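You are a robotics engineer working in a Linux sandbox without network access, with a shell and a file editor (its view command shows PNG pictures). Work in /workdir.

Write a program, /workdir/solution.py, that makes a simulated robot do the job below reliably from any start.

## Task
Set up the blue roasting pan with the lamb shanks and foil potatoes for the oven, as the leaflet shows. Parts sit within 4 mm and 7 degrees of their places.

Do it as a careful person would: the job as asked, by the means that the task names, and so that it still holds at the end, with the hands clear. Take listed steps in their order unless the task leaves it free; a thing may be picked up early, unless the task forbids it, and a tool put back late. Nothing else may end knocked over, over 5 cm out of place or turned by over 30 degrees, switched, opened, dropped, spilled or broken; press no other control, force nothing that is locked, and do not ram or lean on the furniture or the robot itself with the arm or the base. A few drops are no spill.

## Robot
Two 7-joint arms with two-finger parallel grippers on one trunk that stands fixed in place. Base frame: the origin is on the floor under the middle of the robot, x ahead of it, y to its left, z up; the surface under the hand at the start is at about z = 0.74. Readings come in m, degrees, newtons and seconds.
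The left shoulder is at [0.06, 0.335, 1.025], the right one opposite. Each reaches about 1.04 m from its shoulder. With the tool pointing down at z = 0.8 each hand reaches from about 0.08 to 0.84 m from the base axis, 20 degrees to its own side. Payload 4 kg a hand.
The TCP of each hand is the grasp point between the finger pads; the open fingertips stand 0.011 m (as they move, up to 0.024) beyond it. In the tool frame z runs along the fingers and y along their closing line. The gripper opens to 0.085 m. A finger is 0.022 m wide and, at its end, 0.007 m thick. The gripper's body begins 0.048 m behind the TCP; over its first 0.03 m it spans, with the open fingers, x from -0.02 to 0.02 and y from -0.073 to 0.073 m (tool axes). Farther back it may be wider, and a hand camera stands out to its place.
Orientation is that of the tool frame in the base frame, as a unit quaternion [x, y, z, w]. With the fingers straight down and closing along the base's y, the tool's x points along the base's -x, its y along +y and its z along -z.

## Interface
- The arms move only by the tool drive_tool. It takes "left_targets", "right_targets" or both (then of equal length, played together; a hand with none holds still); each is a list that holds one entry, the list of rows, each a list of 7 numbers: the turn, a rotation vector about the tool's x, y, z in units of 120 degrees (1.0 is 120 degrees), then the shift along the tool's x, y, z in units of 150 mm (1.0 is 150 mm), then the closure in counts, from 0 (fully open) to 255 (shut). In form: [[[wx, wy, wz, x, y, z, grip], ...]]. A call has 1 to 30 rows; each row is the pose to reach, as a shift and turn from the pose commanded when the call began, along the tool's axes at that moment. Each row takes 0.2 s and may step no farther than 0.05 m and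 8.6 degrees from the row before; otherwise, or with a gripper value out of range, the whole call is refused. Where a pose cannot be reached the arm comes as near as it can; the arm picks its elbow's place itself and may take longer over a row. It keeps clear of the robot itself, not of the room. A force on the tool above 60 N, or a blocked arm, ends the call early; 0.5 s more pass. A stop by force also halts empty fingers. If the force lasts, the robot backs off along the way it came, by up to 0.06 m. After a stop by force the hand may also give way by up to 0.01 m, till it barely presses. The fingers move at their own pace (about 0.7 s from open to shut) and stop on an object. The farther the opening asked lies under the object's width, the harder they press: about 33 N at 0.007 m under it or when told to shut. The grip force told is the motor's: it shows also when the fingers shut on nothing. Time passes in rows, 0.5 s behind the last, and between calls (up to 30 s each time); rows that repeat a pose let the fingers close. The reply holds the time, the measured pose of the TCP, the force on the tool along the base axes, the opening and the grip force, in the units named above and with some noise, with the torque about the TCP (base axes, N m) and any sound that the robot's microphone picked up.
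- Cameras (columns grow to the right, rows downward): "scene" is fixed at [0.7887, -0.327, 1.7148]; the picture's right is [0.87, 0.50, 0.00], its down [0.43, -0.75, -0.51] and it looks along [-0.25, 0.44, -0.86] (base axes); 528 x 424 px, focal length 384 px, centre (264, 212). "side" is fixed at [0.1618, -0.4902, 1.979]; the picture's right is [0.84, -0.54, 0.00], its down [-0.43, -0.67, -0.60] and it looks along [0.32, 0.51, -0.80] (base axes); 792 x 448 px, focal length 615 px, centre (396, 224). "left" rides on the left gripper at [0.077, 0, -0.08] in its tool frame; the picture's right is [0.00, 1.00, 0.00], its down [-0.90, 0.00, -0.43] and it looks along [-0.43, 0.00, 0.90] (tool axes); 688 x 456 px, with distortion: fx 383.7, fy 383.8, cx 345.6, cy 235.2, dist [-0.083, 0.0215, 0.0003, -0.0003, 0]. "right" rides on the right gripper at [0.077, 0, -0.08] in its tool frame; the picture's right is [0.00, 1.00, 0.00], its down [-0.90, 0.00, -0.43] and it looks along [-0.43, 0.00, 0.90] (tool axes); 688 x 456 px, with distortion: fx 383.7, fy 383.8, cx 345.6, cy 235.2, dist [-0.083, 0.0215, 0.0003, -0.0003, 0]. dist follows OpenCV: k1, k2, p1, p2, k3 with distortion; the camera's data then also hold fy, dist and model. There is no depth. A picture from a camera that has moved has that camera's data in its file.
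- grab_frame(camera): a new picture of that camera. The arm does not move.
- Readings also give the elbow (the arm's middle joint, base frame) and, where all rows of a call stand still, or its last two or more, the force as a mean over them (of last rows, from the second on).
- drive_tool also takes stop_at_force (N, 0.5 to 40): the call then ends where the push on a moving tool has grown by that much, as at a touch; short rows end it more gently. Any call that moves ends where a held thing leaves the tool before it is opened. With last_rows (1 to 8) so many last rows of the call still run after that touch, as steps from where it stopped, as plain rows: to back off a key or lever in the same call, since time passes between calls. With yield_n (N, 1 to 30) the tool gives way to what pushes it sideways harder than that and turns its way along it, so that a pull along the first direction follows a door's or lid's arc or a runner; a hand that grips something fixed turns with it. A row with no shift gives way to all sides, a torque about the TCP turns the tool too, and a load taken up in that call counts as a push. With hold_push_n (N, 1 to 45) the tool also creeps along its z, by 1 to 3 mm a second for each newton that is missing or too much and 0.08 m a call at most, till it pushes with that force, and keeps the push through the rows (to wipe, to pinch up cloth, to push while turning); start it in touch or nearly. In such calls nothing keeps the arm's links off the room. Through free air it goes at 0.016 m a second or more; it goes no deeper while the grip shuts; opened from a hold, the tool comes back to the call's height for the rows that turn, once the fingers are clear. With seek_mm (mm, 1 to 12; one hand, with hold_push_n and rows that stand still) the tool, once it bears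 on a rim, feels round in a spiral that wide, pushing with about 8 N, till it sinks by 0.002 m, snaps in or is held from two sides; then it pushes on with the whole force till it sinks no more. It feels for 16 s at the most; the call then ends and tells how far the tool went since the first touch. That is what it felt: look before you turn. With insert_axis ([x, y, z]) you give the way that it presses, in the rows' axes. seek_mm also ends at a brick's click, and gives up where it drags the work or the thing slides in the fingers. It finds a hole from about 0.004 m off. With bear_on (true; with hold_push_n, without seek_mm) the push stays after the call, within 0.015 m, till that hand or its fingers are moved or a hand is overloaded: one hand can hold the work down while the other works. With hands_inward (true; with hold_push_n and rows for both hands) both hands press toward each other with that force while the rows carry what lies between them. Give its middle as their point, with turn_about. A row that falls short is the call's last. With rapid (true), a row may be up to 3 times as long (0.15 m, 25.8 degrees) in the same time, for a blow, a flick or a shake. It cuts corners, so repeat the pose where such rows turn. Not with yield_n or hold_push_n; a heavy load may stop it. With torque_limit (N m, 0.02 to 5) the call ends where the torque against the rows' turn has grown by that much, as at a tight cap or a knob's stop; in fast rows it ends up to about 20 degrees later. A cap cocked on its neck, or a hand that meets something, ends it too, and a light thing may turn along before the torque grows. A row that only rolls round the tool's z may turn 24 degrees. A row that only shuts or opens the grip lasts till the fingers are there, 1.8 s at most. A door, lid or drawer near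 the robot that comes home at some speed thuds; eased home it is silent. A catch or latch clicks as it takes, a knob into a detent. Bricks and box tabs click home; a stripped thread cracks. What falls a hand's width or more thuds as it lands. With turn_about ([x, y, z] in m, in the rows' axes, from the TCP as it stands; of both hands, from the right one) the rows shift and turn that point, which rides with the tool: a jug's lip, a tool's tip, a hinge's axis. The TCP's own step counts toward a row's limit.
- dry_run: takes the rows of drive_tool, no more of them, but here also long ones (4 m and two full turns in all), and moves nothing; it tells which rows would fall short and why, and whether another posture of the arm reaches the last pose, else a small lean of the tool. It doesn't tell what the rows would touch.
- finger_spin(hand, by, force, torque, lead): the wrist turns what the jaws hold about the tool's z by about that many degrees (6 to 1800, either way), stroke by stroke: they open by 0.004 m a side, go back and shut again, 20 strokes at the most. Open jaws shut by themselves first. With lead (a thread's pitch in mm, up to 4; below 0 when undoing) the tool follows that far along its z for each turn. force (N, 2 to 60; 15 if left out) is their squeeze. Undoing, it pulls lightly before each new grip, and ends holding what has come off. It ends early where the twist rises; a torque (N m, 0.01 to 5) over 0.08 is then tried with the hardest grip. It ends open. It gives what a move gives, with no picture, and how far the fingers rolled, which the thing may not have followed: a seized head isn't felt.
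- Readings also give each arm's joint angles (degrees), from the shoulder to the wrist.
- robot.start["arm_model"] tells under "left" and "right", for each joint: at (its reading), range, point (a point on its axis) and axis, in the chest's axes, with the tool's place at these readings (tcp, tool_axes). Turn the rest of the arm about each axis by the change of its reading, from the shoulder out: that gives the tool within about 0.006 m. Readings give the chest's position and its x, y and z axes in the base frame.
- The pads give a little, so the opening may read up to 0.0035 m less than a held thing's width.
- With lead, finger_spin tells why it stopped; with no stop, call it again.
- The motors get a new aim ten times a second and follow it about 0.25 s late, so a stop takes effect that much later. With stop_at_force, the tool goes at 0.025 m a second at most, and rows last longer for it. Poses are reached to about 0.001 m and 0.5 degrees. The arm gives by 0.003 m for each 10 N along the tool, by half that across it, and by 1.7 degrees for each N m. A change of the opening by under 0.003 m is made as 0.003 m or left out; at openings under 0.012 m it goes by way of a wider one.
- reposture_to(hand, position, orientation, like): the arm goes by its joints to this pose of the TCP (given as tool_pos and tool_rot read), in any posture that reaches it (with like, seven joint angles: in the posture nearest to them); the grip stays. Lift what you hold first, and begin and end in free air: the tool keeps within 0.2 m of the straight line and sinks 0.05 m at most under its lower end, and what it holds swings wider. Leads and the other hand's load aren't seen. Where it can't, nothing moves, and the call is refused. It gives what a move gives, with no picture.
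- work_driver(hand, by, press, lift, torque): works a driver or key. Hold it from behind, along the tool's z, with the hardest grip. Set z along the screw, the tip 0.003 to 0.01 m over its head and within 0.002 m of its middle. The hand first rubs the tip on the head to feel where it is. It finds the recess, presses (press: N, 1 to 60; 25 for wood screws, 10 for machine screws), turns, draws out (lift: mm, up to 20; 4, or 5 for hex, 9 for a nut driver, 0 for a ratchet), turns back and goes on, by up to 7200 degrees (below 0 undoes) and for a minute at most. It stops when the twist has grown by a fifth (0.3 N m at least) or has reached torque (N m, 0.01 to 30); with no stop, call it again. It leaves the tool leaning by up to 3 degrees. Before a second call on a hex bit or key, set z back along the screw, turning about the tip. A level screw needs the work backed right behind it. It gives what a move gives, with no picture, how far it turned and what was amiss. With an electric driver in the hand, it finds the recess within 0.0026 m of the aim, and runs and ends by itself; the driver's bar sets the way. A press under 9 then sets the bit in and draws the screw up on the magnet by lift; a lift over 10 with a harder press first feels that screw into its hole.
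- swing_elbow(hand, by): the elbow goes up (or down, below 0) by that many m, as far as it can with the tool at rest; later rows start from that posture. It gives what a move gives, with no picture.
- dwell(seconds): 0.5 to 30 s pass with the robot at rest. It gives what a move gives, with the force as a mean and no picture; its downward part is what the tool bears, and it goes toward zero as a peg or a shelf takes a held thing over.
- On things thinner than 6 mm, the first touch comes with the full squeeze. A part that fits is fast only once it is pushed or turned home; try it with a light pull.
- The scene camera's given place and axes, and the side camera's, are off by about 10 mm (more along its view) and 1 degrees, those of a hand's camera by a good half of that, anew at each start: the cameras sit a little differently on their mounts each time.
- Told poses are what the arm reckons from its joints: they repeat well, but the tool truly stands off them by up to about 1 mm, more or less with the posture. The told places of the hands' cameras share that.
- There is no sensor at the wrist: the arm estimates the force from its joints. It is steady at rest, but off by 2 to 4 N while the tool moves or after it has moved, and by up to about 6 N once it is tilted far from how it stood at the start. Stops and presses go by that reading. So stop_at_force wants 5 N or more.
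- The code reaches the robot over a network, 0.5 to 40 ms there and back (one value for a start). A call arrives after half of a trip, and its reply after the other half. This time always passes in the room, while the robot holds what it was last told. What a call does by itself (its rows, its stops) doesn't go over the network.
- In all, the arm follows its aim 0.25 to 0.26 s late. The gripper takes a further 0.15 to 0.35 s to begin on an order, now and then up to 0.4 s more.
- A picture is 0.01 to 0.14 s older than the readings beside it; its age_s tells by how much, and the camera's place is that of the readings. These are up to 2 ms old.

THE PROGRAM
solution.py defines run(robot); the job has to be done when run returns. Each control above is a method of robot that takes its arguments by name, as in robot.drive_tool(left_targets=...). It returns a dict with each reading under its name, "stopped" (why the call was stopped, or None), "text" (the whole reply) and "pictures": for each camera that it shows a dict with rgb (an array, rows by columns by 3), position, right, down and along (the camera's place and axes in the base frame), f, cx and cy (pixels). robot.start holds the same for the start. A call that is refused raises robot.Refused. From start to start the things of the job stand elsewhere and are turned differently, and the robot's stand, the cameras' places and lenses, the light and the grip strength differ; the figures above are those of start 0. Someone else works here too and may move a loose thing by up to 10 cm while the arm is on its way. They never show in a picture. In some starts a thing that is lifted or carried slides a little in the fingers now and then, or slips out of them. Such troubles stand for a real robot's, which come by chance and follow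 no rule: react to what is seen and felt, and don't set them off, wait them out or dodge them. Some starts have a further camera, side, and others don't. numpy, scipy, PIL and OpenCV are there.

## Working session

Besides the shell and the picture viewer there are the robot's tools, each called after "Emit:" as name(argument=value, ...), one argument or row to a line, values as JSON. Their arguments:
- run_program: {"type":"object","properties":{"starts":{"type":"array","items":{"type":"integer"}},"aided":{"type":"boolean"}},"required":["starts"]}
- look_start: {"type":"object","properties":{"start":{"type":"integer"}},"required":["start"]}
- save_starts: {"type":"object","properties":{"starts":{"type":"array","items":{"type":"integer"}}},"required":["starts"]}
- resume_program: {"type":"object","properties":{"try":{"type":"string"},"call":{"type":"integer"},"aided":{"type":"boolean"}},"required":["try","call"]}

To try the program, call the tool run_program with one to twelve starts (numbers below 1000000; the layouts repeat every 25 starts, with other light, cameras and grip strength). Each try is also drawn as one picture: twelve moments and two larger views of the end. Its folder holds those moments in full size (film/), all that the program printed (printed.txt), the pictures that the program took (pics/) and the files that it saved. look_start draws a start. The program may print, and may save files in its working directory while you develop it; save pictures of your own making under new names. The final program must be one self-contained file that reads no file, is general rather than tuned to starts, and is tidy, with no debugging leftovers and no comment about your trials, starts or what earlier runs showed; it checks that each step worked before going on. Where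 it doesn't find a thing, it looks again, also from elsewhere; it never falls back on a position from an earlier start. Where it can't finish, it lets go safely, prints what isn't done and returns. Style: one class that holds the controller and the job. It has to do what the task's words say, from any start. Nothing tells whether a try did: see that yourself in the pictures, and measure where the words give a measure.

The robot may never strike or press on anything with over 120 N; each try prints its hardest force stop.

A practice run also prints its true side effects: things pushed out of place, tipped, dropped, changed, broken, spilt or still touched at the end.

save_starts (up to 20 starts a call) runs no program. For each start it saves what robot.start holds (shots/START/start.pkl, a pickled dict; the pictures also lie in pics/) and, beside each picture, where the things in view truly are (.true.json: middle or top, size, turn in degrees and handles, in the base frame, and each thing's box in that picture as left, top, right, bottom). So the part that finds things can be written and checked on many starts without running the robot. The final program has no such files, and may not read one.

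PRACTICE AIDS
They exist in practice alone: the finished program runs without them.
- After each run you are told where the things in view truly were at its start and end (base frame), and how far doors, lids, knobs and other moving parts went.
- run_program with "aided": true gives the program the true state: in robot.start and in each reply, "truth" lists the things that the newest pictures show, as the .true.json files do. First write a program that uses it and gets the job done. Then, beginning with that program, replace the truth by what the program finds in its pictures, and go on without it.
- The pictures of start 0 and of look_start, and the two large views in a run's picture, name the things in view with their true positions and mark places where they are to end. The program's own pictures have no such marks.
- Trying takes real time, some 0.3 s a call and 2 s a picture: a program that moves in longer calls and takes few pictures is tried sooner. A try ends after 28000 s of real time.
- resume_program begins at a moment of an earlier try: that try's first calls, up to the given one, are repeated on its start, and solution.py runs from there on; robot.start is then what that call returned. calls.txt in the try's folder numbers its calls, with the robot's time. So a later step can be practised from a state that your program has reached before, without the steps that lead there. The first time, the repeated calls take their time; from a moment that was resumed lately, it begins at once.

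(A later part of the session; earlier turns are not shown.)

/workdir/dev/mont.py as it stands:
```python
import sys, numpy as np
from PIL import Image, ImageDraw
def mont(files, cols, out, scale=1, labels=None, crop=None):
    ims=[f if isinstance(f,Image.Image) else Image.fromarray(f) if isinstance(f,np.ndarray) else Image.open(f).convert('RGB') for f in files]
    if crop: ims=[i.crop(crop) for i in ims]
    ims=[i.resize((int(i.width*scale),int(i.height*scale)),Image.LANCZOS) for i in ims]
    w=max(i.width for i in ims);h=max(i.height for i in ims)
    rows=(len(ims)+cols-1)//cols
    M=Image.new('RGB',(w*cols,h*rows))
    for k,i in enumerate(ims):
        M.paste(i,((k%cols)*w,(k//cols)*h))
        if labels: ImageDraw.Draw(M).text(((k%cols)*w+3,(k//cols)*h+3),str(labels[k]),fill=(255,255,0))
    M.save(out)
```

View /workdir/view/a.png

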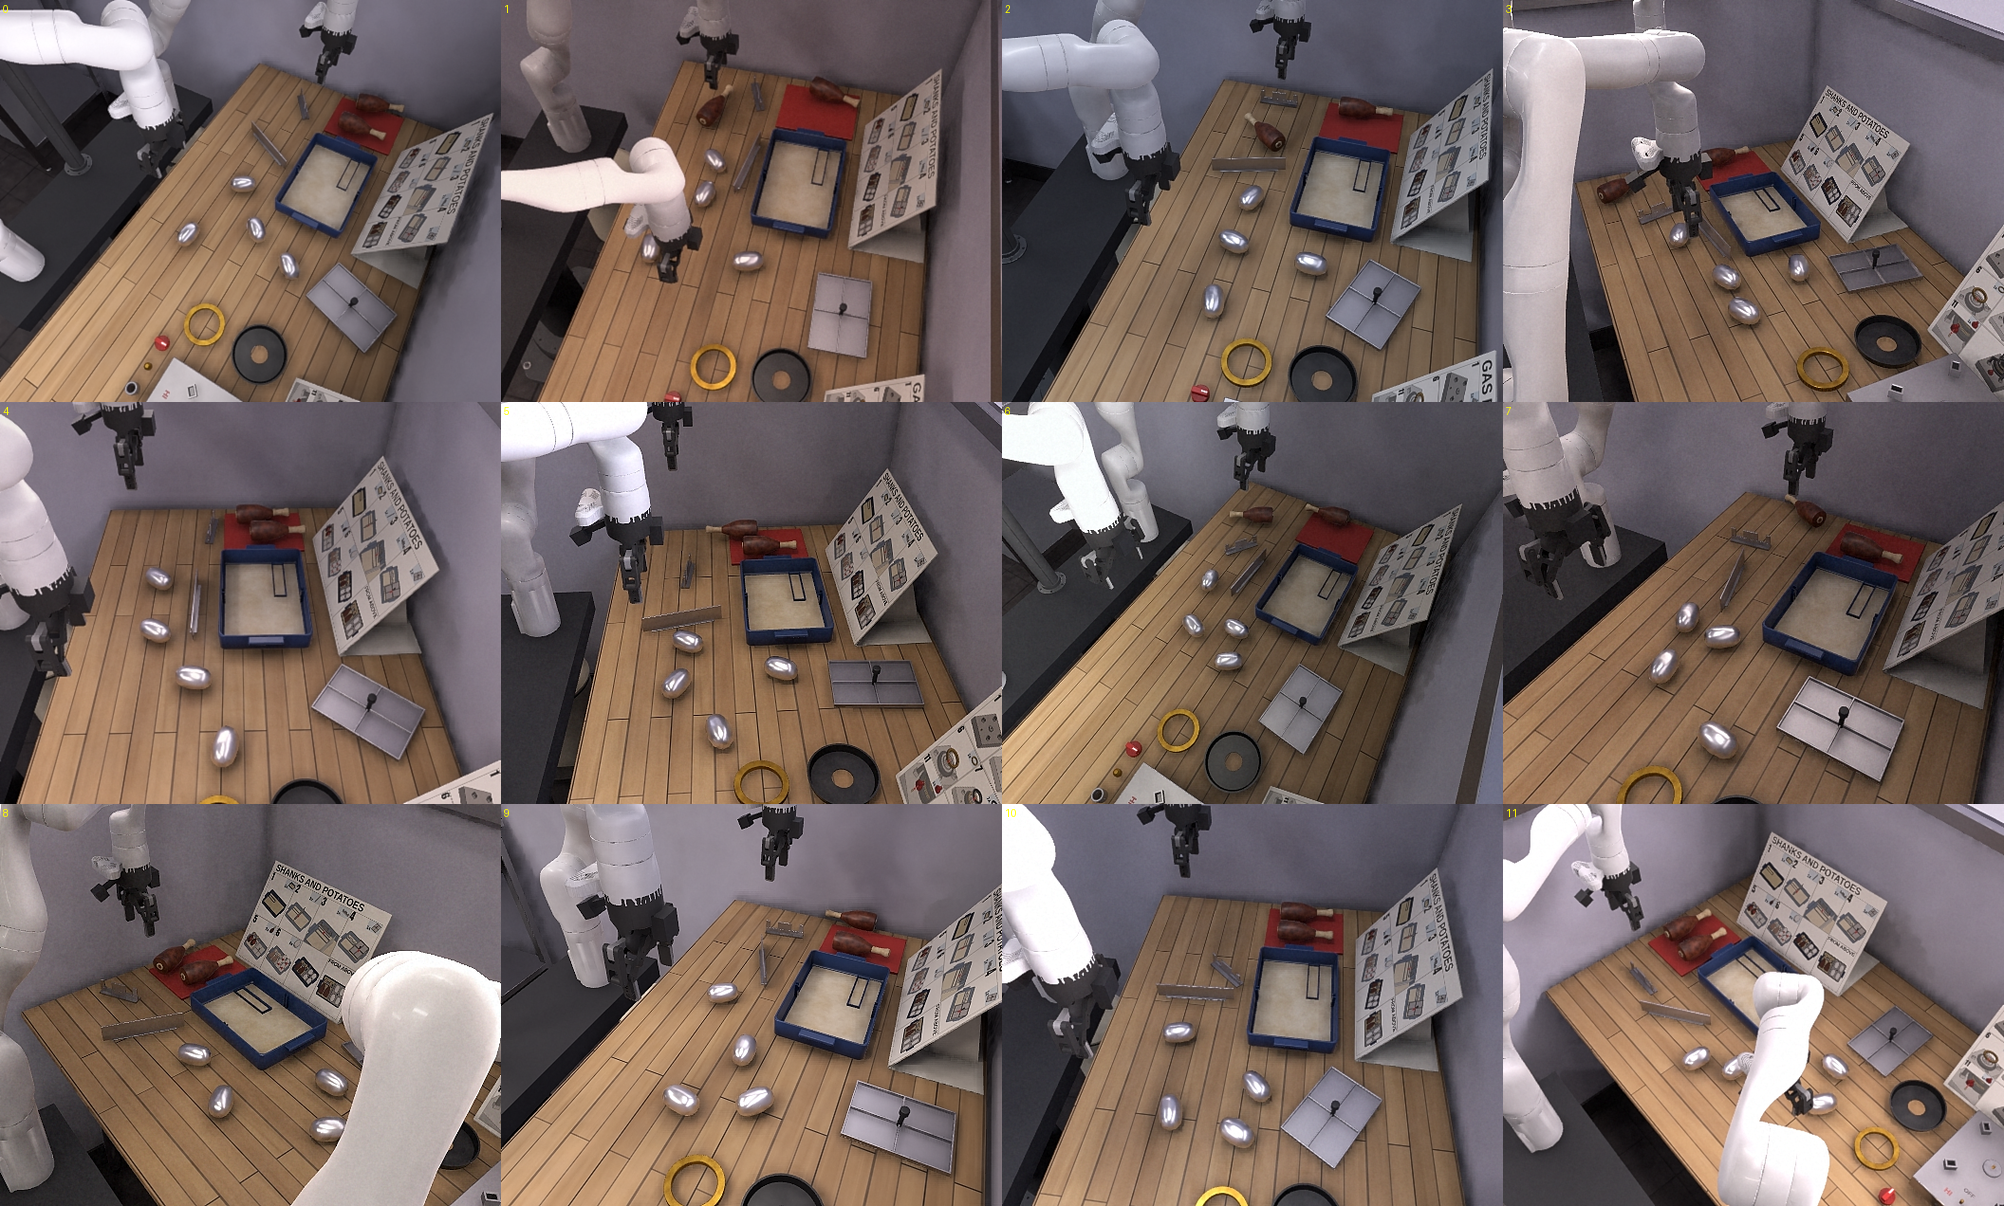

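View /workdir/view/b.png

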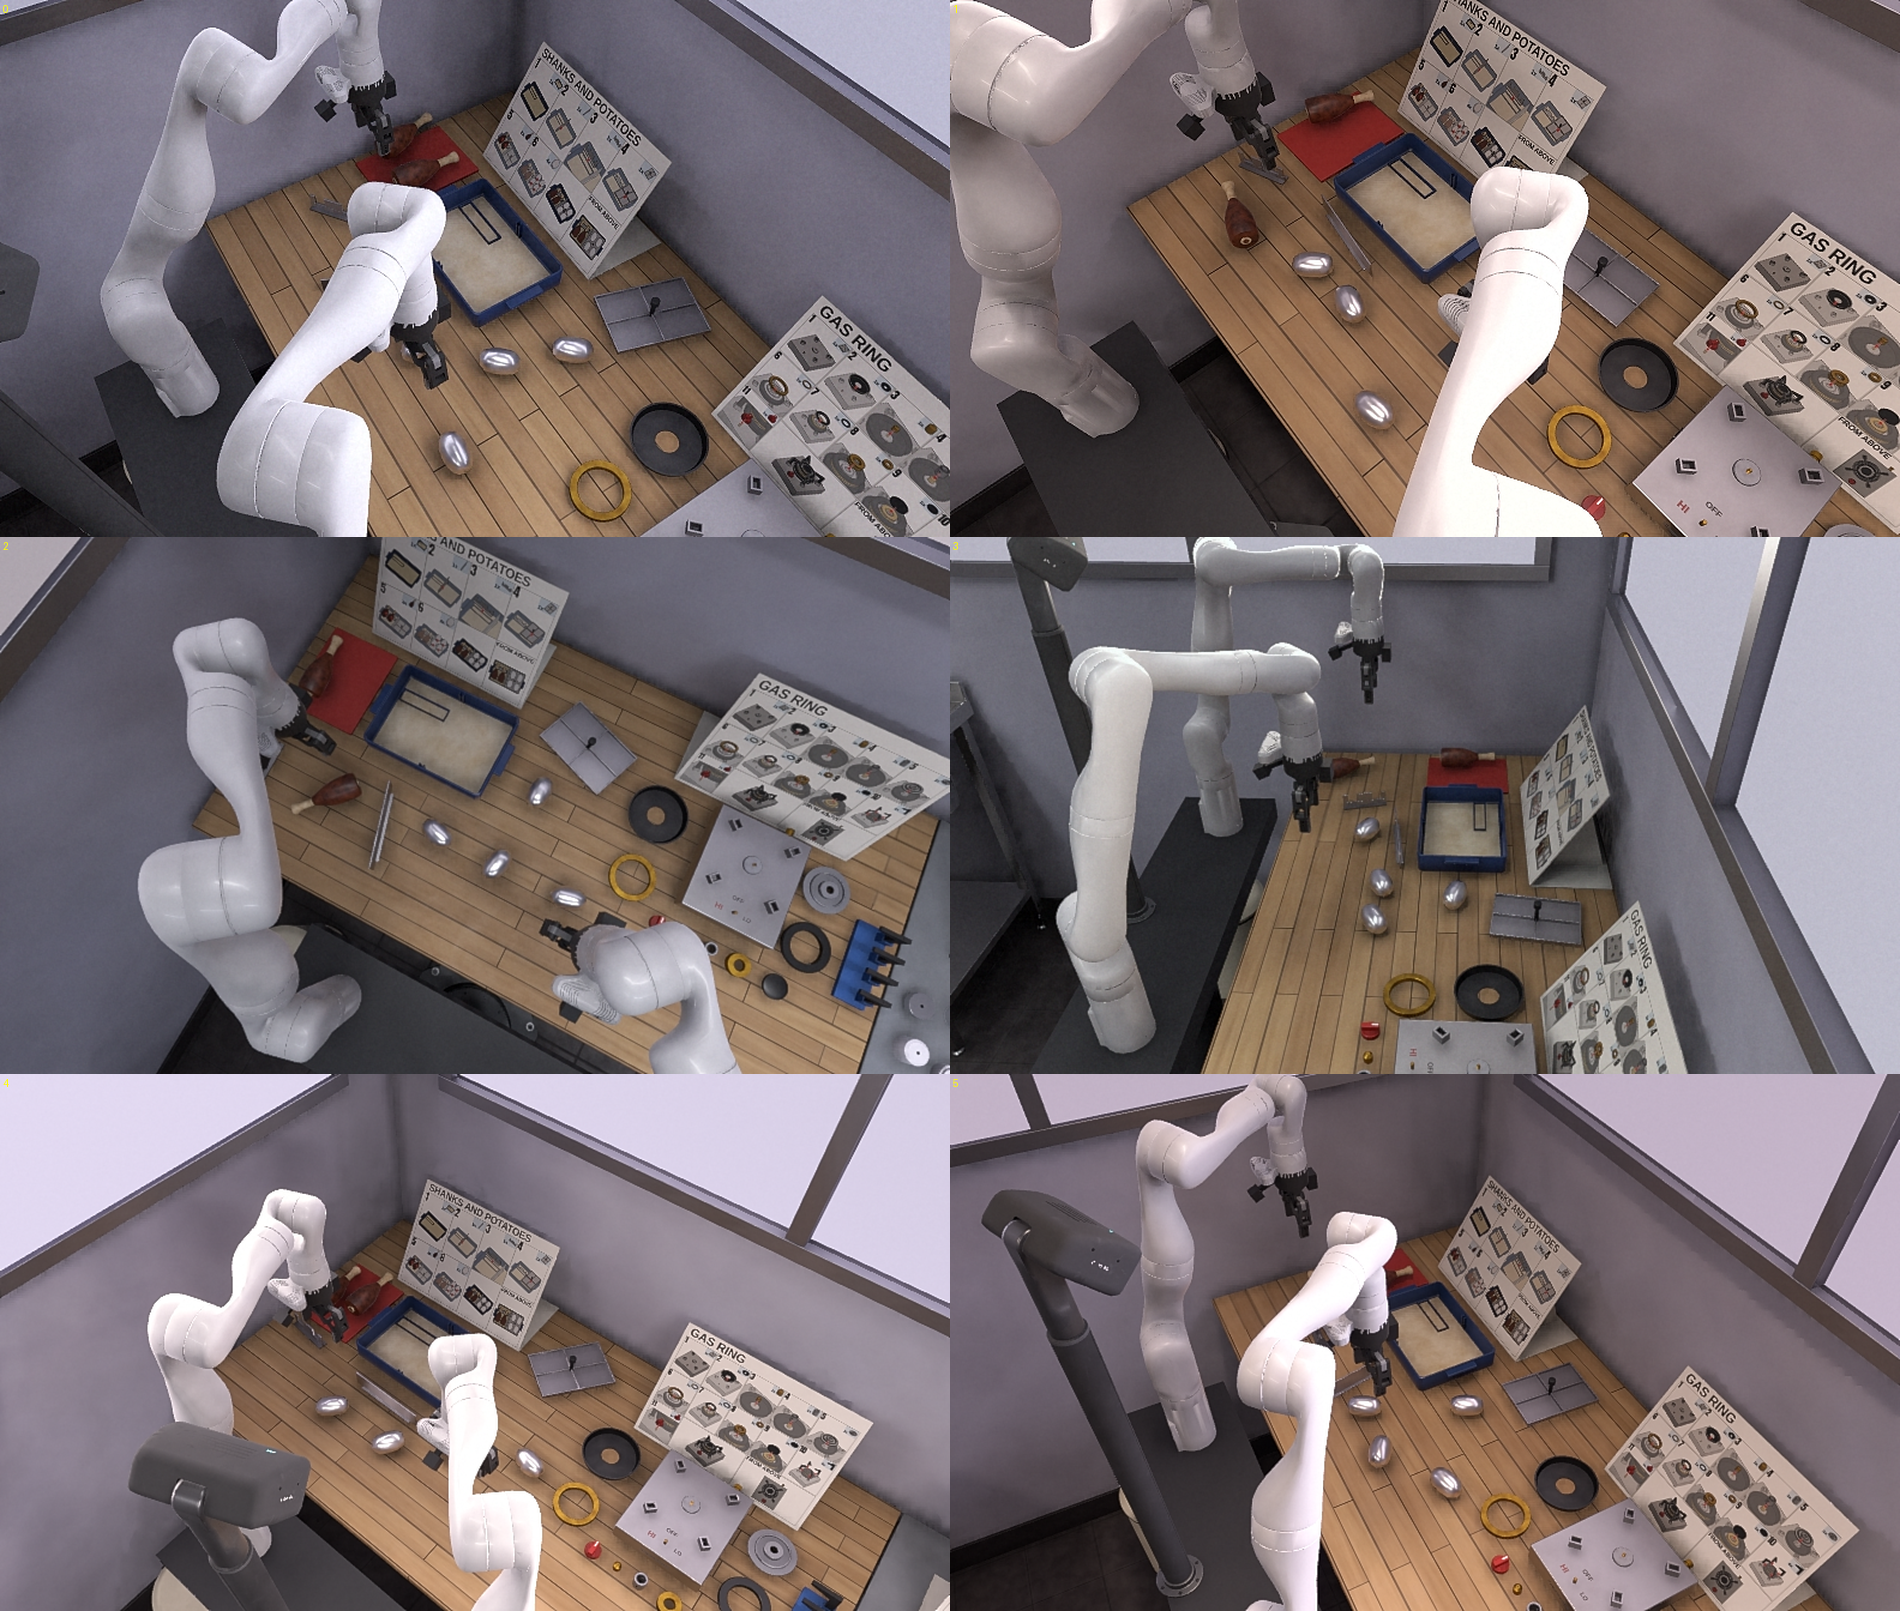

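```bash
cd /workdir; cat > dev/base.py <<'E'
import numpy as np, pickle, cv2
from scipy.spatial.transform import Rotation as Rot, Slerp
DOWN = Rot.from_quat([0,1,0,0])
CAM_P=np.array([0.077,0,-0.08])
def down(yaw=0,pitch=0,roll=0):
    return Rot.from_euler('z',yaw,degrees=True)*Rot.from_euler('x',roll,degrees=True)*Rot.from_euler('y',-pitch,degrees=True)*DOWN
class B:
    def __init__(s,robot):
        s.r=robot; s.last=robot.start
        s.pose={h:(np.array(robot.start[h+'_tool_pos']),Rot.from_quat(robot.start[h+'_tool_rot'])) for h in('left','right')}
        s.grip={'left':0,'right':0}; s.n=0
    def rows(s,h,p,R,step=0.045,astep=8):
        p0,R0=s.pose[h]
        d=R0.inv().apply(np.array(p)-p0); w=(R0.inv()*R).as_rotvec(degrees=True)
        n=int(max(1,np.ceil(np.linalg.norm(d)/step),np.ceil(np.linalg.norm(w)/astep)))
        return [[*(w*k/n/120),*(d*k/n/0.15),s.grip[h]] for k in range(1,n+1)]
    def go(s,h,p,R=None,grip=None,step=0.045,**kw):
        if R is None: R=s.pose[h][1]
        if grip is not None: s.grip[h]=grip
        rows=s.rows(h,p,R,step)
        assert len(rows)<=30
        rows=[[float(v) for v in r] for r in rows]
        o=s.r.drive_tool(**{h+'_targets':[rows]},**kw); s.last=o
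        s.pose[h]=(np.array(p,float),R)
        pm=np.array(o[h+'_tool_pos'])
        print(h,'go',np.round(p,4),'err',np.round((pm-p)*1000,1),'F',o[h+'_force'],'J',o[h+'_joint angles'],'el',o[h+'_elbow'],o['stopped'],list(o.get('pictures',{})))
        if o['stopped'] or np.linalg.norm(pm-p)>0.005:
            print(o['text']); s.pose[h]=(pm,Rot.from_quat(o[h+'_tool_rot']))
        return o
    def camgo(s,h,target,dist,R):
        a=R.apply([-0.43,0,0.903]); c=np.array(target)-a*dist
        return s.go(h,c-R.apply(CAM_P),R)
    def snap(s,h,name):
        o=s.r.grab_frame(camera=h); p=o['pictures'][h]
        pickle.dump(dict(p,tool_pos=o.get(h+'_tool_pos'),tool_rot=o.get(h+'_tool_rot'),truth=o.get('truth')),open(name+'.pkl','wb'))
        cv2.imwrite(name+'.png',p['rgb'][...,::-1]); return o
E
cat dev/base.py > solution.py; cat >> solution.py <<'E'
def run(robot):
    b=B(robot); h='left'
    print([a for a in dir(robot) if not a.startswith('_')])
    o=b.go(h,[0.55,0.35,1.05],down(0,35)); print(o['text']); print(o.keys())
    b.camgo(h,[0.92,0.35,0.873],0.30,down(0,35)); o=b.snap(h,'leaf_all'); print(o['text']); print(o.keys())
    for k,(y,x,z) in enumerate([(0.45,0.94,0.91),(0.35,0.94,0.91),(0.25,0.94,0.91),(0.25,0.885,0.815),(0.35,0.885,0.815),(0.45,0.885,0.815)]):
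        b.camgo(h,[x,y,z],0.17 if k<3 else 0.2,down(0,30 if k<3 else 15)); b.snap(h,f'leaf_{k}')
    b.go(h,[0.6,0.35,1.0],down(0,0))
    b.camgo(h,[0.68,0.315,0.75],0.3,down(0,-25)); b.snap(h,'pan_top')
    b.camgo(h,[0.68,0.315,0.75],0.25,down(0,0)); b.snap(h,'pan_0')
    b.camgo(h,[0.74,0.37,0.75],0.2,down(0,0)); b.snap(h,'pan_1')
    b.camgo(h,[0.474,0.587,0.76],0.18,down(35,10)); b.snap(h,'rest_0')
    b.camgo(h,[0.474,0.587,0.76],0.18,down(-55,10)); b.snap(h,'rest_1')
    b.camgo(h,[0.474,0.587,0.76],0.2,down(35,-25)); b.snap(h,'rest_2')
    b.camgo(h,[0.452,0.362,0.76],0.2,down(-118+90,0)); b.snap(h,'div_2')
    b.camgo(h,[0.452,0.362,0.76],0.2,down(62,10)); b.snap(h,'div_0')
    b.camgo(h,[0.452,0.362,0.76],0.22,down(62,-25)); b.snap(h,'div_1')
    b.go(h,[0.6,0.55,1.0],down(0,0))
    b.camgo(h,[0.697,0.565,0.78],0.22,down(-90,10)); b.snap(h,'shank_0')
    b.go(h,[0.6,0.55,1.0],down(0,0))
    h='right'
    b.camgo(h,[0.886,0.007,0.76],0.25,down(0,10)); b.snap(h,'rack_0')
    b.camgo(h,[0.886,0.007,0.76],0.22,down(0,-20)); b.snap(h,'rack_1')
E
```

```text
(no output)
```

Emit:
run_program(
  starts=[0],
  aided=true,
)

```text
start 0: the program ran to its end; ended at 56 s after 42 calls; force stops 0; side effects: none; picture: runs/003_start0/film.png
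truly, at the start (base frame, m): pan divider middle [0.452, 0.362, 0.762], turned -118.0 degrees; bone rest middle [0.474, 0.587, 0.761], turned -55.0 degrees; potato rack middle [0.886, 0.007, 0.768], turned 72.0 degrees; lamb shank middle [0.714, 0.693, 0.779], turned 15.0 degrees; lamb shank middle [0.697, 0.565, 0.779], turned -2.0 degrees; foil-wrapped potato middle [0.457, 0.188, 0.764], turned -149.0 degrees; foil-wrapped potato middle [0.405, -0.036, 0.764], turned 85.0 degrees; foil-wrapped potato middle [0.699, 0.019, 0.764], turned -40.0 degrees; foil-wrapped potato middle [0.569, 0.072, 0.764], turned 139.0 degrees; red meat board middle [0.695, 0.611, 0.745], turned -89.0 degrees; blue roasting pan middle [0.68, 0.315, 0.766], turned -90.0 degrees; flame ring middle [0.58, -0.22, 0.746], turned -90.0 degrees; leaflet middle [0.935, 0.35, 0.873], turned -92.0 degrees
truly, at the end (base frame, m): pan divider middle [0.452, 0.362, 0.762], turned -118.0 degrees; bone rest middle [0.474, 0.587, 0.761], turned -55.0 degrees; potato rack middle [0.886, 0.007, 0.768], turned 72.0 degrees; lamb shank middle [0.714, 0.693, 0.779], turned 15.0 degrees; lamb shank middle [0.697, 0.565, 0.779], turned -2.0 degrees; foil-wrapped potato middle [0.457, 0.188, 0.764], turned -149.0 degrees; foil-wrapped potato middle [0.405, -0.036, 0.764], turned 85.0 degrees; foil-wrapped potato middle [0.699, 0.019, 0.764], turned -40.0 degrees; foil-wrapped potato middle [0.569, 0.072, 0.764], turned 139.0 degrees; red meat board middle [0.695, 0.611, 0.745], turned -89.0 degrees; spill dish middle [0.736, -0.213, 0.749], turned -90.0 degrees; flame ring middle [0.58, -0.22, 0.746], turned -90.0 degrees; blue roasting pan middle [0.68, 0.315, 0.766], turned -90.0 degrees; leaflet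 middle [0.935, 0.35, 0.873], turned -92.0 degrees; gas knob middle [0.513, -0.31, 0.752], turned -90.0 degrees
.3829, 0.322, 1.2949] None []
left go [0.697  0.6029 0.8938] err [-1.   1.1  0.5] F [0.0, -0.4, 1.1] J [-26.5, 75.0, 37.6, 2.1, -46.3, 107.7, -64.6] el [0.422, 0.5179, 1.13] None []
left go [0.6  0.55 1.  ] err [-0.6  0.5  0.3] F [-0.3, 0.4, 1.4] J [1.9, 47.8, 59.8, 58.6, -39.8, 91.7, -134.2] el [0.3748, 0.328, 1.304] None []
right go [0.8307 0.007  0.8982] err [-112.4    0.7   36.1] F [0.4, -0.4, 1.9] J [28.7, 71.9, 7.9, 2.1, -4.1, 99.1, 152.5] el [0.4141, -0.1428, 1.1551] None []
time_s: 54.8
left_tool_pos: [0.5993, 0.5507, 1.0002]
left_tool_rot: [0.001, 1.0, 0.001, 0.001]
left_force: [0.3, 0.5, 0.0]
left_wrist_torque: [-0.03, -0.01, 0.12]
left_opening: 0.0851
left_finger_force: 0.1
left_joint angles: [1.8, 47.8, 59.8, 58.5, -39.8, 91.7, -134.2]
left_elbow: [0.375, 0.3291, 1.303]
right_tool_pos: [0.7183, 0.0077, 0.9343]
right_tool_rot: [-0.001, 0.998, 0.001, 0.068]
right_force: [0.4, -0.4, 1.9]
right_wrist_torque: [-0.02, 0.21, -0.07]
right_opening: 0.0851
right_finger_force: 0.0
right_joint angles: [28.7, 71.9, 7.9, 2.1, -4.1, 99.1, 152.5]
right_elbow: [0.4141, -0.1428, 1.1551]
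right hand out of reach, approached as far as the arm can: row 9 (row 9: joint 4 at its end (1 is at the shoulder); short by 0.031 m and 0.0 degrees)
right joints allow a turn about the tool's z of: [330.0, -20.0]
chest position: [-0.0001, -0.0, 1.0249]
chest axes: [[1.0, 0.0, 0.0], [0.0, 1.0, 0.0], [0.0, 0.0, 1.0]]
right go [0.91   0.007  0.8775] err [-191.    -0.3   56. ] F [1.0, -0.8, 1.4] J [28.6, 72.0, 7.8, 2.0, -4.2, 99.1, 152.6] el [0.414, -0.1432, 1.1541] None []
time_s: 55.9
left_tool_pos: [0.5993, 0.5507, 1.0003]
left_tool_rot: [0.001, 1.0, 0.001, 0.001]
left_force: [0.4, 0.7, -0.1]
left_wrist_torque: [-0.04, -0.02, 0.14]
left_opening: 0.0851
left_finger_force: 0.1
left_joint angles: [1.8, 47.8, 59.8, 58.5, -39.8, 91.7, -134.2]
left_elbow: [0.375, 0.3291, 1.3041]
right_tool_pos: [0.719, 0.0067, 0.9335]
right_tool_rot: [-0.001, 0.998, 0.001, 0.067]
right_force: [1.0, -0.8, 1.4]
right_wrist_torque: [0.02, 0.21, 0.0]
right_opening: 0.0851
right_finger_force: 0.1
right_joint angles: [28.6, 72.0, 7.8, 2.0, -4.2, 99.1, 152.6]
right_elbow: [0.414, -0.1432, 1.1541]
right hand out of reach, approached as far as the arm can: row 1 (row 1: joint 4 at its end (1 is at the shoulder); short by 0.039 m and 6.0 degrees)
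right joints allow a turn about the tool's z of: [330.0, -20.0]
chest position: [-0.0001, -0.0, 1.0249]
chest axes: [[1.0, 0.0, 0.0], [0.0, 1.0, 0.0], [0.0, 0.0, 1.0]]
```

```bash
cd /workdir; ls runs/003_start0 runs/003_start0/pics | head -80; head -c 9000 runs/003_start0/printed.txt; python3 -c "
import sys; sys.path.insert(0,'dev')
from mont import *
d='runs/003_start0/'
mont([d+f'leaf_{k}.png' for k in range(6)],3,'view/a.png',1)
mont([d+'leaf_all.png'],1,'view/b.png',2)
"
```

```text
runs/003_start0:
calls.txt
div_0.pkl
div_0.png
div_1.pkl
div_1.png
div_2.pkl
div_2.png
film
film.png
leaf_0.pkl
leaf_0.png
leaf_1.pkl
leaf_1.png
leaf_2.pkl
leaf_2.png
leaf_3.pkl
leaf_3.png
leaf_4.pkl
leaf_4.png
leaf_5.pkl
leaf_5.png
leaf_all.pkl
leaf_all.png
pan_0.pkl
pan_0.png
pan_1.pkl
pan_1.png
pan_top.pkl
pan_top.png
pics
printed.txt
rack_0.pkl
rack_0.png
rack_1.pkl
rack_1.png
rest_0.pkl
rest_0.png
rest_1.pkl
rest_1.png
rest_2.pkl
rest_2.png
shank_0.pkl
shank_0.png
solution.py

runs/003_start0/pics:
000_left.json
000_left.png
000_right.json
000_right.png
000_scene.json
000_scene.png
000_side.json
000_side.png
003_left.json
003_left.png
006_left.json
006_left.png
008_left.json
008_left.png
010_left.json
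010_left.png
013_left.json
013_left.png
015_left.json
015_left.png
018_left.json
018_left.png
022_left.json
022_left.png
024_left.json
024_left.png
026_left.json
026_left.png
029_left.json
029_left.png
031_left.json
031_left.png
034_left.json
['Refused', 'start']
left go [0.55 0.35 1.05] err [-0.3 -0.5  0.1] F [1.3, -0.8, 0.1] J [34.7, 4.2, 41.4, 113.5, -12.1, 28.8, -165.6] el [0.0928, 0.316, 1.4439] None []
time_s: 1.5
left_tool_pos: [0.5497, 0.3495, 1.0501]
left_tool_rot: [-0.001, 0.953, 0.002, 0.302]
left_force: [1.3, -0.8, 0.1]
left_wrist_torque: [0.05, 0.27, 0.23]
left_opening: 0.0851
left_finger_force: 0.1
left_joint angles: [34.7, 4.2, 41.4, 113.5, -12.1, 28.8, -165.6]
left_elbow: [0.0928, 0.316, 1.4439]
right_tool_pos: [0.3759, 0.0104, 1.0486]
right_tool_rot: [0.0, 1.0, 0.0, -0.001]
right_force: [0.3, 0.2, -0.5]
right_wrist_torque: [0.05, -0.02, 0.06]
right_opening: 0.0851
right_finger_force: 0.0
right_joint angles: [47.6, 21.7, 0.9, 78.9, -0.4, 79.5, 133.4]
right_elbow: [0.1691, -0.219, 1.416]
left joints allow a turn about the tool's z of: [350.0, -10.0]
chest position: [-0.0001, -0.0, 1.0249]
chest axes: [[1.0, 0.0, 0.0], [0.0, 1.0, 0.0], [0.0, 0.0, 1.0]]
dict_keys(['stopped', 'text', 'time_s', 'left_tool_pos', 'left_tool_rot', 'left_force', 'left_wrist_torque', 'left_opening', 'left_finger_force', 'left_joint angles', 'left_elbow', 'right_tool_pos', 'right_tool_rot', 'right_force', 'right_wrist_torque', 'right_opening', 'right_finger_force', 'right_joint angles', 'right_elbow', "left joints allow a turn about the tool's z of", 'chest position', 'chest axes', 'truth', 'pictures'])
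left go [0.7679 0.35   0.9996] err [ 0.2 -0.5 -0.5] F [1.9, -0.7, 0.2] J [15.4, 36.6, 30.9, 78.1, -34.5, 37.6, -153.7] el [0.3061, 0.269, 1.3601] None []
taken
dict_keys(['stopped', 'text', 'taken', 'truth', 'pictures'])
left go [0.9066 0.45   0.9756] err [-0.  -0.7  0.1] F [1.4, -0.9, 1.1] J [-8.5, 70.2, 30.9, 5.3, -36.0, 75.6, -168.8] el [0.452, 0.3949, 1.164] None []
left go [0.9066 0.35   0.9756] err [ 0.2 -0.5  0.3] F [1.7, -1.7, 1.7] J [3.0, 64.9, 32.0, 19.3, -32.9, 68.7, -172.2] el [0.4421, 0.3159, 1.2011] None []
left go [0.9066 0.25   0.9756] err [-1.9  0.6 -0.5] F [1.2, -2.6, 0.6] J [15.7, 71.2, 89.0, 18.3, -84.8, 77.5, -176.5] el [0.449, 0.2328, 1.154] None []
left go [0.8503 0.25   0.9098] err [46.9 -0.6 58.2] F [1.3, -0.8, 1.5] J [16.2, 71.3, 88.6, 19.4, -84.2, 78.7, -175.9] el [0.448, 0.229, 1.1529] None []
time_s: 12.3
left_tool_pos: [0.8972, 0.2494, 0.968]
left_tool_rot: [0.0, 0.969, 0.001, 0.246]
left_force: [1.3, -0.8, 1.5]
left_wrist_torque: [0.17, 0.38, 0.06]
left_opening: 0.0851
left_finger_force: 0.2
left_joint angles: [16.2, 71.3, 88.6, 19.4, -84.2, 78.7, -175.9]
left_elbow: [0.448, 0.229, 1.1529]
left hand out of reach, approached as far as the arm can: row 1 (row 1: joint 7 at its end (1 is at the shoulder); short by 0.031 m and 6.0 degrees)
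right_tool_pos: [0.3758, 0.0103, 1.0488]
right_tool_rot: [0.0, 1.0, 0.0, 0.0]
right_force: [0.4, 0.7, -0.2]
right_wrist_torque: [-0.02, 0.09, -0.14]
right_opening: 0.0851
right_finger_force: 0.2
right_joint angles: [47.5, 21.6, 0.9, 78.9, -0.3, 79.5, 133.3]
right_elbow: [0.1691, -0.219, 1.416]
left joints allow a turn about the tool's z of: [350.0, 0.0]
chest position: [-0.0001, -0.0, 1.0249]
chest axes: [[1.0, 0.0, 0.0], [0.0, 1.0, 0.0], [0.0, 0.0, 1.0]]
left go [0.8503 0.35   0.9098] err [ 1.4 -0.2 -0.9] F [-1.2, -0.1, 2.0] J [1.7, 74.3, 83.3, 5.8, -82.9, 90.0, -175.6] el [0.467, 0.329, 1.1329] None []
left go [0.8503 0.45   0.9098] err [ -0.9 -34.4  -2. ] F [0.2, 0.3, 1.1] J [-4.9, 75.2, 117.4, 1.8, -118.8, 90.4, -174.1] el [0.4658, 0.3791, 1.127] None []
time_s: 17.7
left_tool_pos: [0.8494, 0.4156, 0.9078]
left_tool_rot: [-0.003, 0.991, -0.002, 0.134]
left_force: [0.2, 0.3, 1.1]
left_wrist_torque: [0.12, 0.04, 0.17]
left_opening: 0.0851
left_finger_force: 0.0
left_joint angles: [-4.9, 75.2, 117.4, 1.8, -118.8, 90.4, -174.1]
left_elbow: [0.4658, 0.3791, 1.127]
left hand out of reach, approached as far as the arm can: row 3 (row 3: joint 3, 4, 5, 7 at its end (1 is at the shoulder); short by 0.034 m and 1.0 degrees)
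right_tool_pos: [0.3758, 0.0103, 1.0488]
right_tool_rot: [0.0, 1.0, 0.0, 0.0]
right_force: [1.3, 0.0, 0.4]
right_wrist_torque: [0.02, 0.18, -0.01]
right_opening: 0.0851
right_finger_force: 0.0
right_joint angles: [47.5, 21.6, 0.9, 78.9, -0.3, 79.5, 133.3]
right_elbow: [0.1691, -0.219, 1.416]
left joints allow a turn about the tool's z of: [340.0, 0.0]
chest position: [-0.0001, -0.0, 1.0249]
chest axes: [[1.0, 0.0, 0.0], [0.0, 1.0, 0.0], [0.0, 0.0, 1.0]]
left go [0.6  0.35 1.  ] err [ 0.   0.  -1.2] F [0.0, -1.0, 1.7] J [33.2, 56.7, 91.7, 71.0, -58.6, 101.0, -138.4] el [0.364, 0.145, 1.25] None []
left go [0.7135 0.315  0.945 ] err [-46.3  15.1  22.1] F [-2.1, 0.1, 0.2] J [6.9, 64.5, 49.8, 18.6, -42.3, 117.3, -171.4] el [0.4401, 0.2917, 1.201] None []
time_s: 23.4
left_tool_pos: [0.6672, 0.3301, 0.9671]
left_tool_rot: [0.001, 0.992, 0.004, -0.128]
left_force: [-2.1, 0.1, 0.2]
left_wrist_torque: [0.07, -0.25, 0.05]
left_opening: 0.0851
left_finger_force: 0.0
left_joint angles: [6.9, 64.5, 49.8, 18.6, -42.3, 117.3, -171.4]
left_elbow: [0.4401, 0.2917, 1.201]
left hand out of reach, approached as far as the arm can: row 3 (row 3: joint 6 at its end (1 is at the shoulder); short by 0.02 m and 4.0 degrees)
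right_tool_pos: [0.3758, 0.0102, 1.0488]
right_tool_rot: [0.0, 1.0, 0.0, 0.0]
right_force: [0.1, 0.5, 1.2]
right_wrist_torque: [-0.06, 0.06, 0.02]
right_opening: 0.0851
right_finger_force: 0.0
right_joint angles: [47.5, 21.7, 0.8, 78.9, -0.3, 79.5, 133.3]
right_elbow: [0.1691, -0.219, 1.416]
left joints allow a turn about the tool's z of: [350.0, 0.0]
chest position: [-0.0001, -0.0, 1.0249]
chest axes: [[1.0, 0.0, 0.0], [0.0, 1.0, 0.0], [0.0, 0.0, 1.0]]
left go [0.6495 0.315  0.8958] err [ 0.4  0.5 -0. ] F [-0.3, -0.1, 0.8] J [26.0, 53.8, 56.6, 67.8, -43.5, 79.5, -154.0] el [0.372, 0.187, 1.2688] None []
left go [0.731  0.37   0.8506] err [-0.1 -0.6 -0.6] F [-0.4, -0.5, 2.1] J [11.4, 66.2, 52.5, 42.8, -46.8, 85.9, -158.5] el [0.441, 0.2608, 1.1902] None []
left go [0.4619 0.5786 0.8412] err [ 0.4 -0.5 -0.7] F [0.0, -0.7, 1.3] J [8.1, 44.1, 62.3, 110.1, -56.3, 49.7, -133.0] el [0.355, 0.2969, 1.323] None []
left go [0.4656 0.5991 0.8412] err [ 0.9 -0.5 -0.6] F [-1.4, -0.7, 1.0] J [-17.0, 41.6, 37.1, 95.7, -40.2, 58.8, -53.8] el [0.328, 0.4191, 1.3372] None []
left go [0.5021 0.6067 0.855 ] err [-0.1 -0.1 -0.6] F [-1.7, 0.3, 1.5] J [-12.8, 66.6, 58.5, 53.7, -42.8, 104.6, -157.8] el [0.4368, 0.4243, 1.187] None []
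left go [0.4441 0.3662 0.8606] err [-0.1  0.2 -0.5] F [0.3, -0.4, 1.0] J [32.5, 33.6, 55.3, 114.8, -36.4, 50.8, -109.2] el [0.265, 0.2091, 1.3719] None []
left go [0.4396 0.3387 0.8575] err [ 1.4  3.3 -0.1] F [-0.1, -0.8, 0.5] J [56.4, 51.0, 86.2, 121.3, -56.6, 59.2, -175.3] el [0.252, 0.0599, 1.2849] None []
left go [0.4681 0.3922 0.875 ] err [10.2 -2.9 -0.4] F [-2.3, 0.0, 0.3] J [16.0, 57.5, 68.0, 86.5, -50.8, 99.5, -173.8] el [0.4069, 0.2401, 1.2461] None []
time_s: 42.7
left_tool_pos: [0.4783, 0.3893, 0.8746]
left_tool_rot: [-0.429, 0.874, -0.093, -0.207]
left_force: [-2.3, 0.0, 0.3]
left_wrist_torque: [0.1, -0.29, 0.17]
left_opening: 0.0851
left_finger_force: 0.1
left_joint angles: [16.0, 57.5, 68.0, 86.5, -50.8, 99.5, -173.8]
left_elbow: [0.4069, 0.2401, 1.2461]
right_tool_pos: [0.3758, 0.0102, 1.0489]
right_tool_rot: [0.0, 1.0, 0.0, 0.0]
right_force: [0.1, -0.3, 0.4]
right_wrist_torque: [0.04, 0.07, 0.02]
right_opening: 0.0851
right_finger_force: 0.1
right_joint angles: [47.5, 21.6, 0.8, 79.0, -0.3, 79.4, 133.3]
right_elbow: [0.1691, -0.219, 1.416]
left joints allow a turn about the tool's z of: [360.0, -10.0]
chest position: [-0.0001, -0.0, 1.0249]
chest axes: [[1.0, 0.0, 0.0], [0.0, 1.0, 0.0], [0.0, 0.0, 1.0]]
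left go [0.6  0.55 1.  ] err [-0.7  0.9  0.1] F [-0.4, -0.4, 0.4] J [2.9, 49.3, 64.4, 58.4, -43.2, 93.4, -132.5] el [0.3829, 0.322, 1.2949] None []
left go [0.697  0.6029 0.8938] err [-1.   1.1  0.5] F [0.0, -0.4, 1.1] J [-26.5, 75.0, 37.6, 2.1, -46.3, 107.7, -64.6] el [0.422, 0.5179, 1.13] None []
left go [0.6  0.55 1.  ] err [-0.6  0.5  0.3] F [-0.3, 0.4, 1.4] J [1.9, 47.8, 59.8, 58.6, -39.8, 91.7, -134.2] el [0.3748, 0.328, 1.304] None []
right go [0.8307 0.007  0.8982] err [-112.4    0.7   36.1] F [0.4, -0.4, 1.9] J [28.7, 71.9, 7.9, 2.1, -4.1, 99.1, 152.5] el [0.4141, -0.1428, 1.1551] None []
time_s: 54.8
left_tool_pos: [0.5993, 0.5507, 1.0002]
left_tool_rot: [0.001, 1.0, 0.001, 0.001]
left_force: [0.3, 0.5, 0.0]
left_wrist_torque: [-0.03, -0.01, 0.12]
left_opening: 0.0851
left_finger_force: 0.1
left_joint angles: [1.8, 47.8, 59.8, 58.5, -39.8, 91.7, -134.2]
left_elbow: [0.375, 0.3291, 1.303]
right_tool_pos: [0.7183, 0.0077, 0.9343]
right_tool_rot: [-0.001, 0.998, 0.001, 0.068]
right_force: [0.4, -0.4, 1.9]
right_wrist_torque: [-0.02, 0.21, -0.07]
right_opening: 0.0851
right_finger_force: 0.0
right_joint angles: [28.7, 71.9, 7.9, 2.1, -4.1, 99.1, 152.5]
right_elbow: [0.4141, -0.1428, 1.1551]
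right hand out of reach, approached as far as the arm can: row 9 (row 9: joint 4 at its end (1 is at the shoulder); short by 0.031 m and 0.0 degrees)
right joints allow a turn about the tool's 
```

View /workdir/view/a.png

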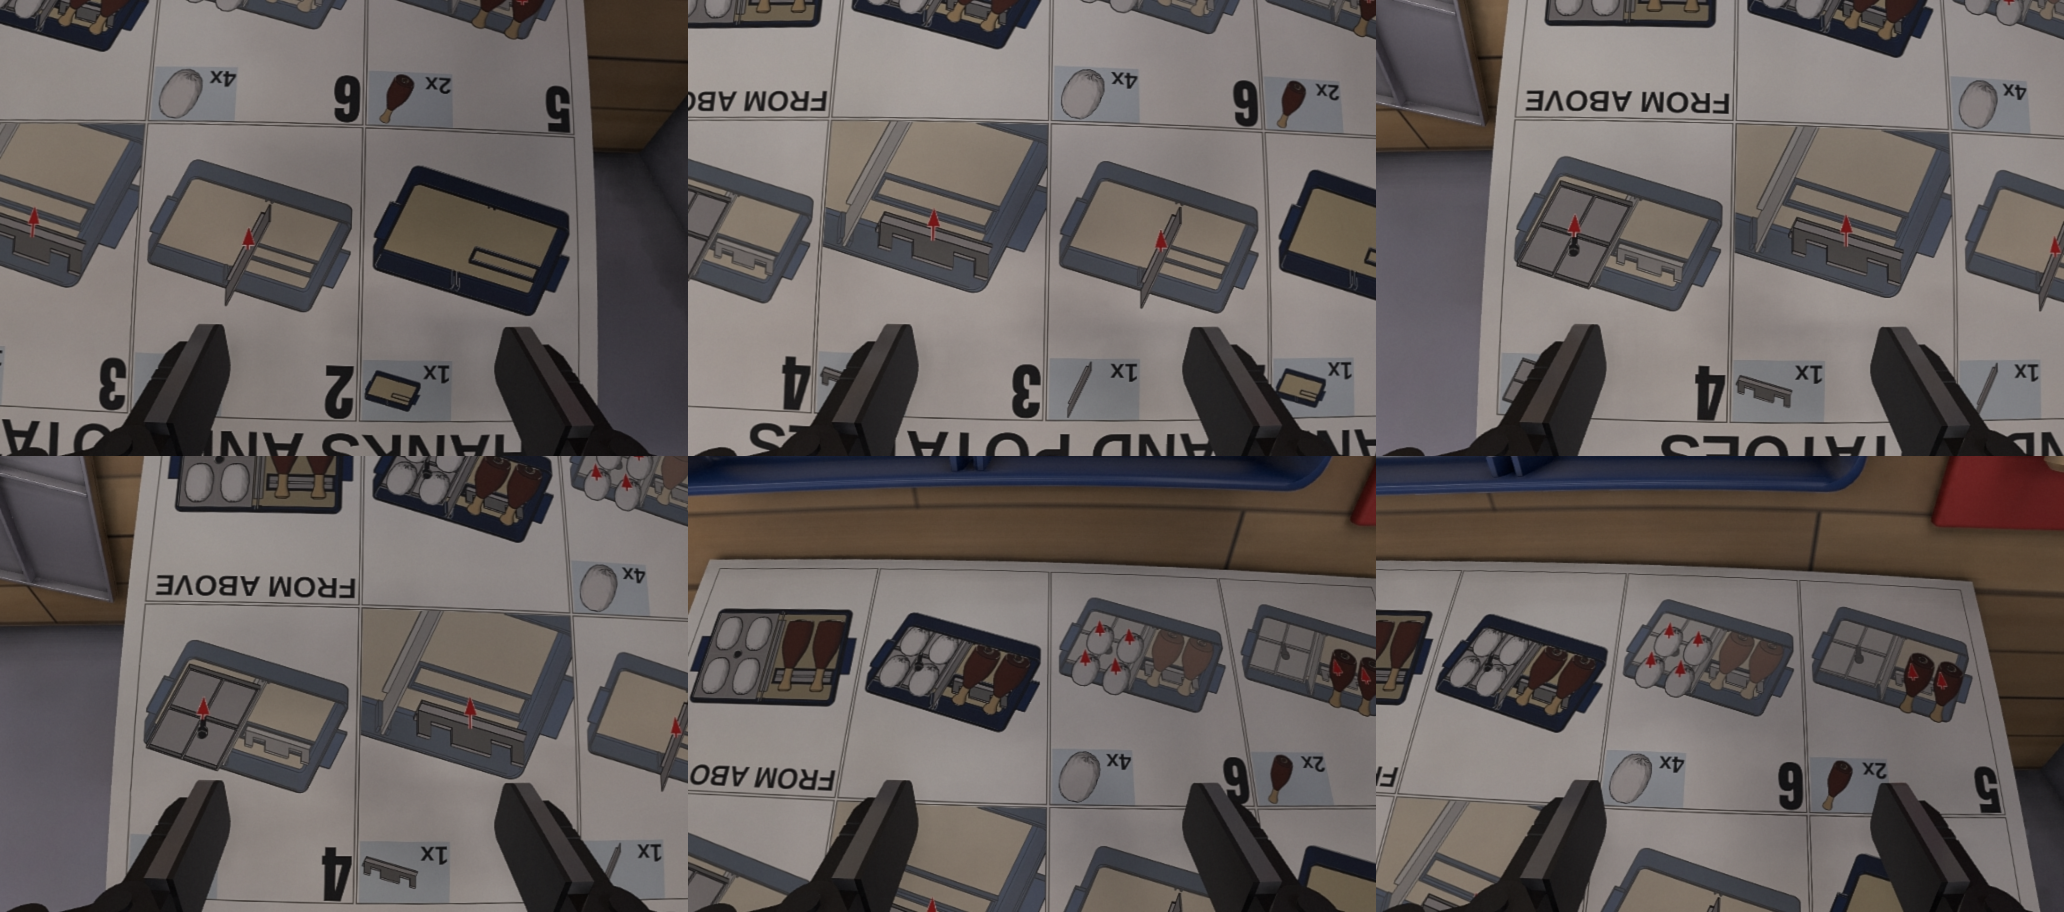

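View /workdir/view/b.png

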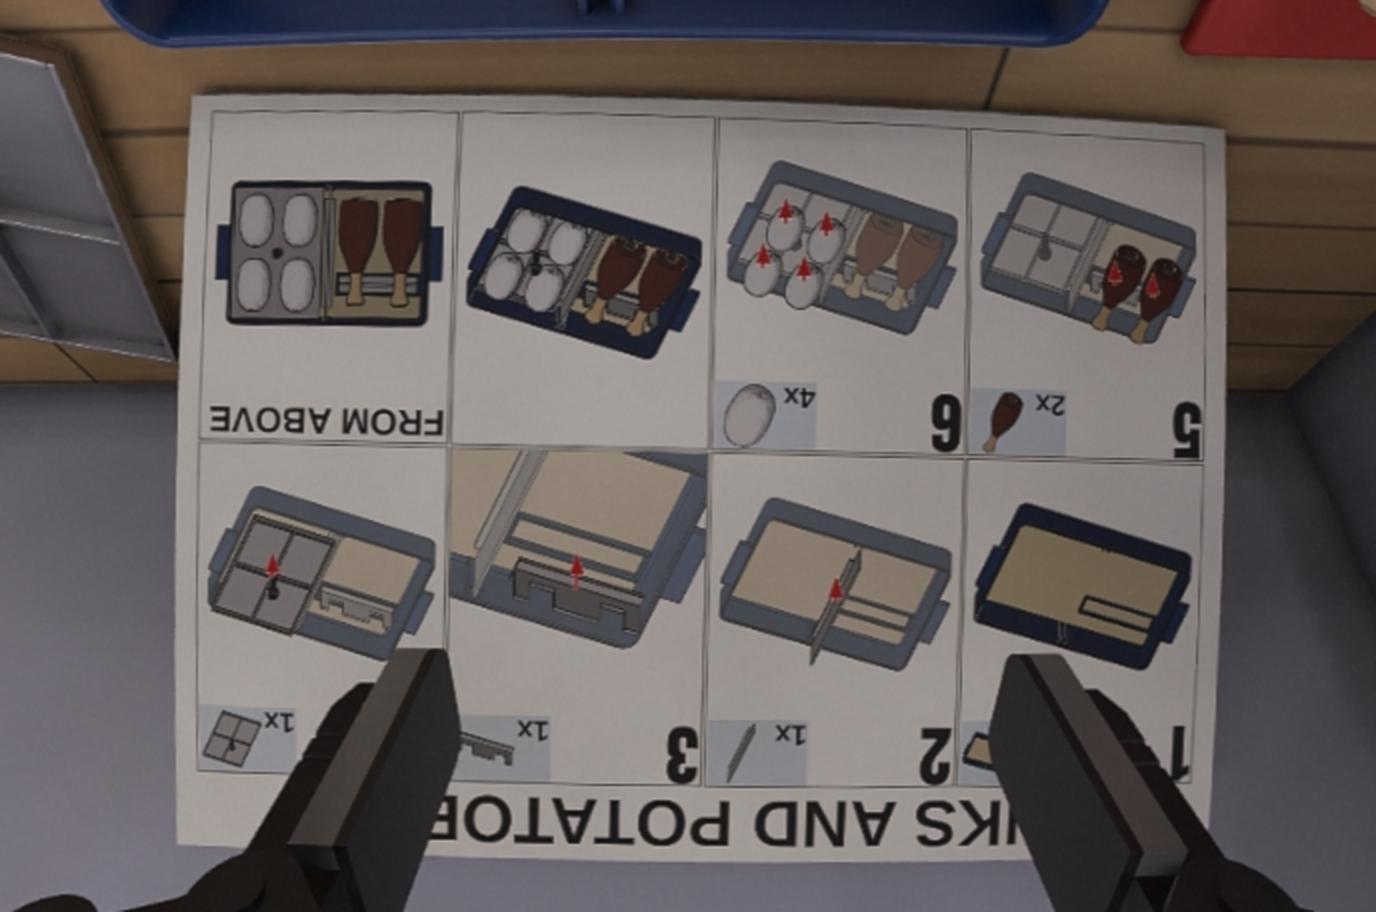

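```bash
cd /workdir; python3 -c "
import sys; sys.path.insert(0,'dev')
from mont import *
d='runs/003_start0/'
n=['pan_top','pan_0','pan_1','rest_0','rest_1','rest_2','div_0','div_1','div_2','shank_0','rack_0','rack_1']
mont([d+f'{k}.png' for k in n],3,'view/a.png',1,n)
a=Image.open(d+'leaf_4.png').rotate(180).crop((330,200,688,330)).resize((358*5,130*5),Image.BICUBIC)
a.save('view/b.png')
"
```

```text
(no output)
```

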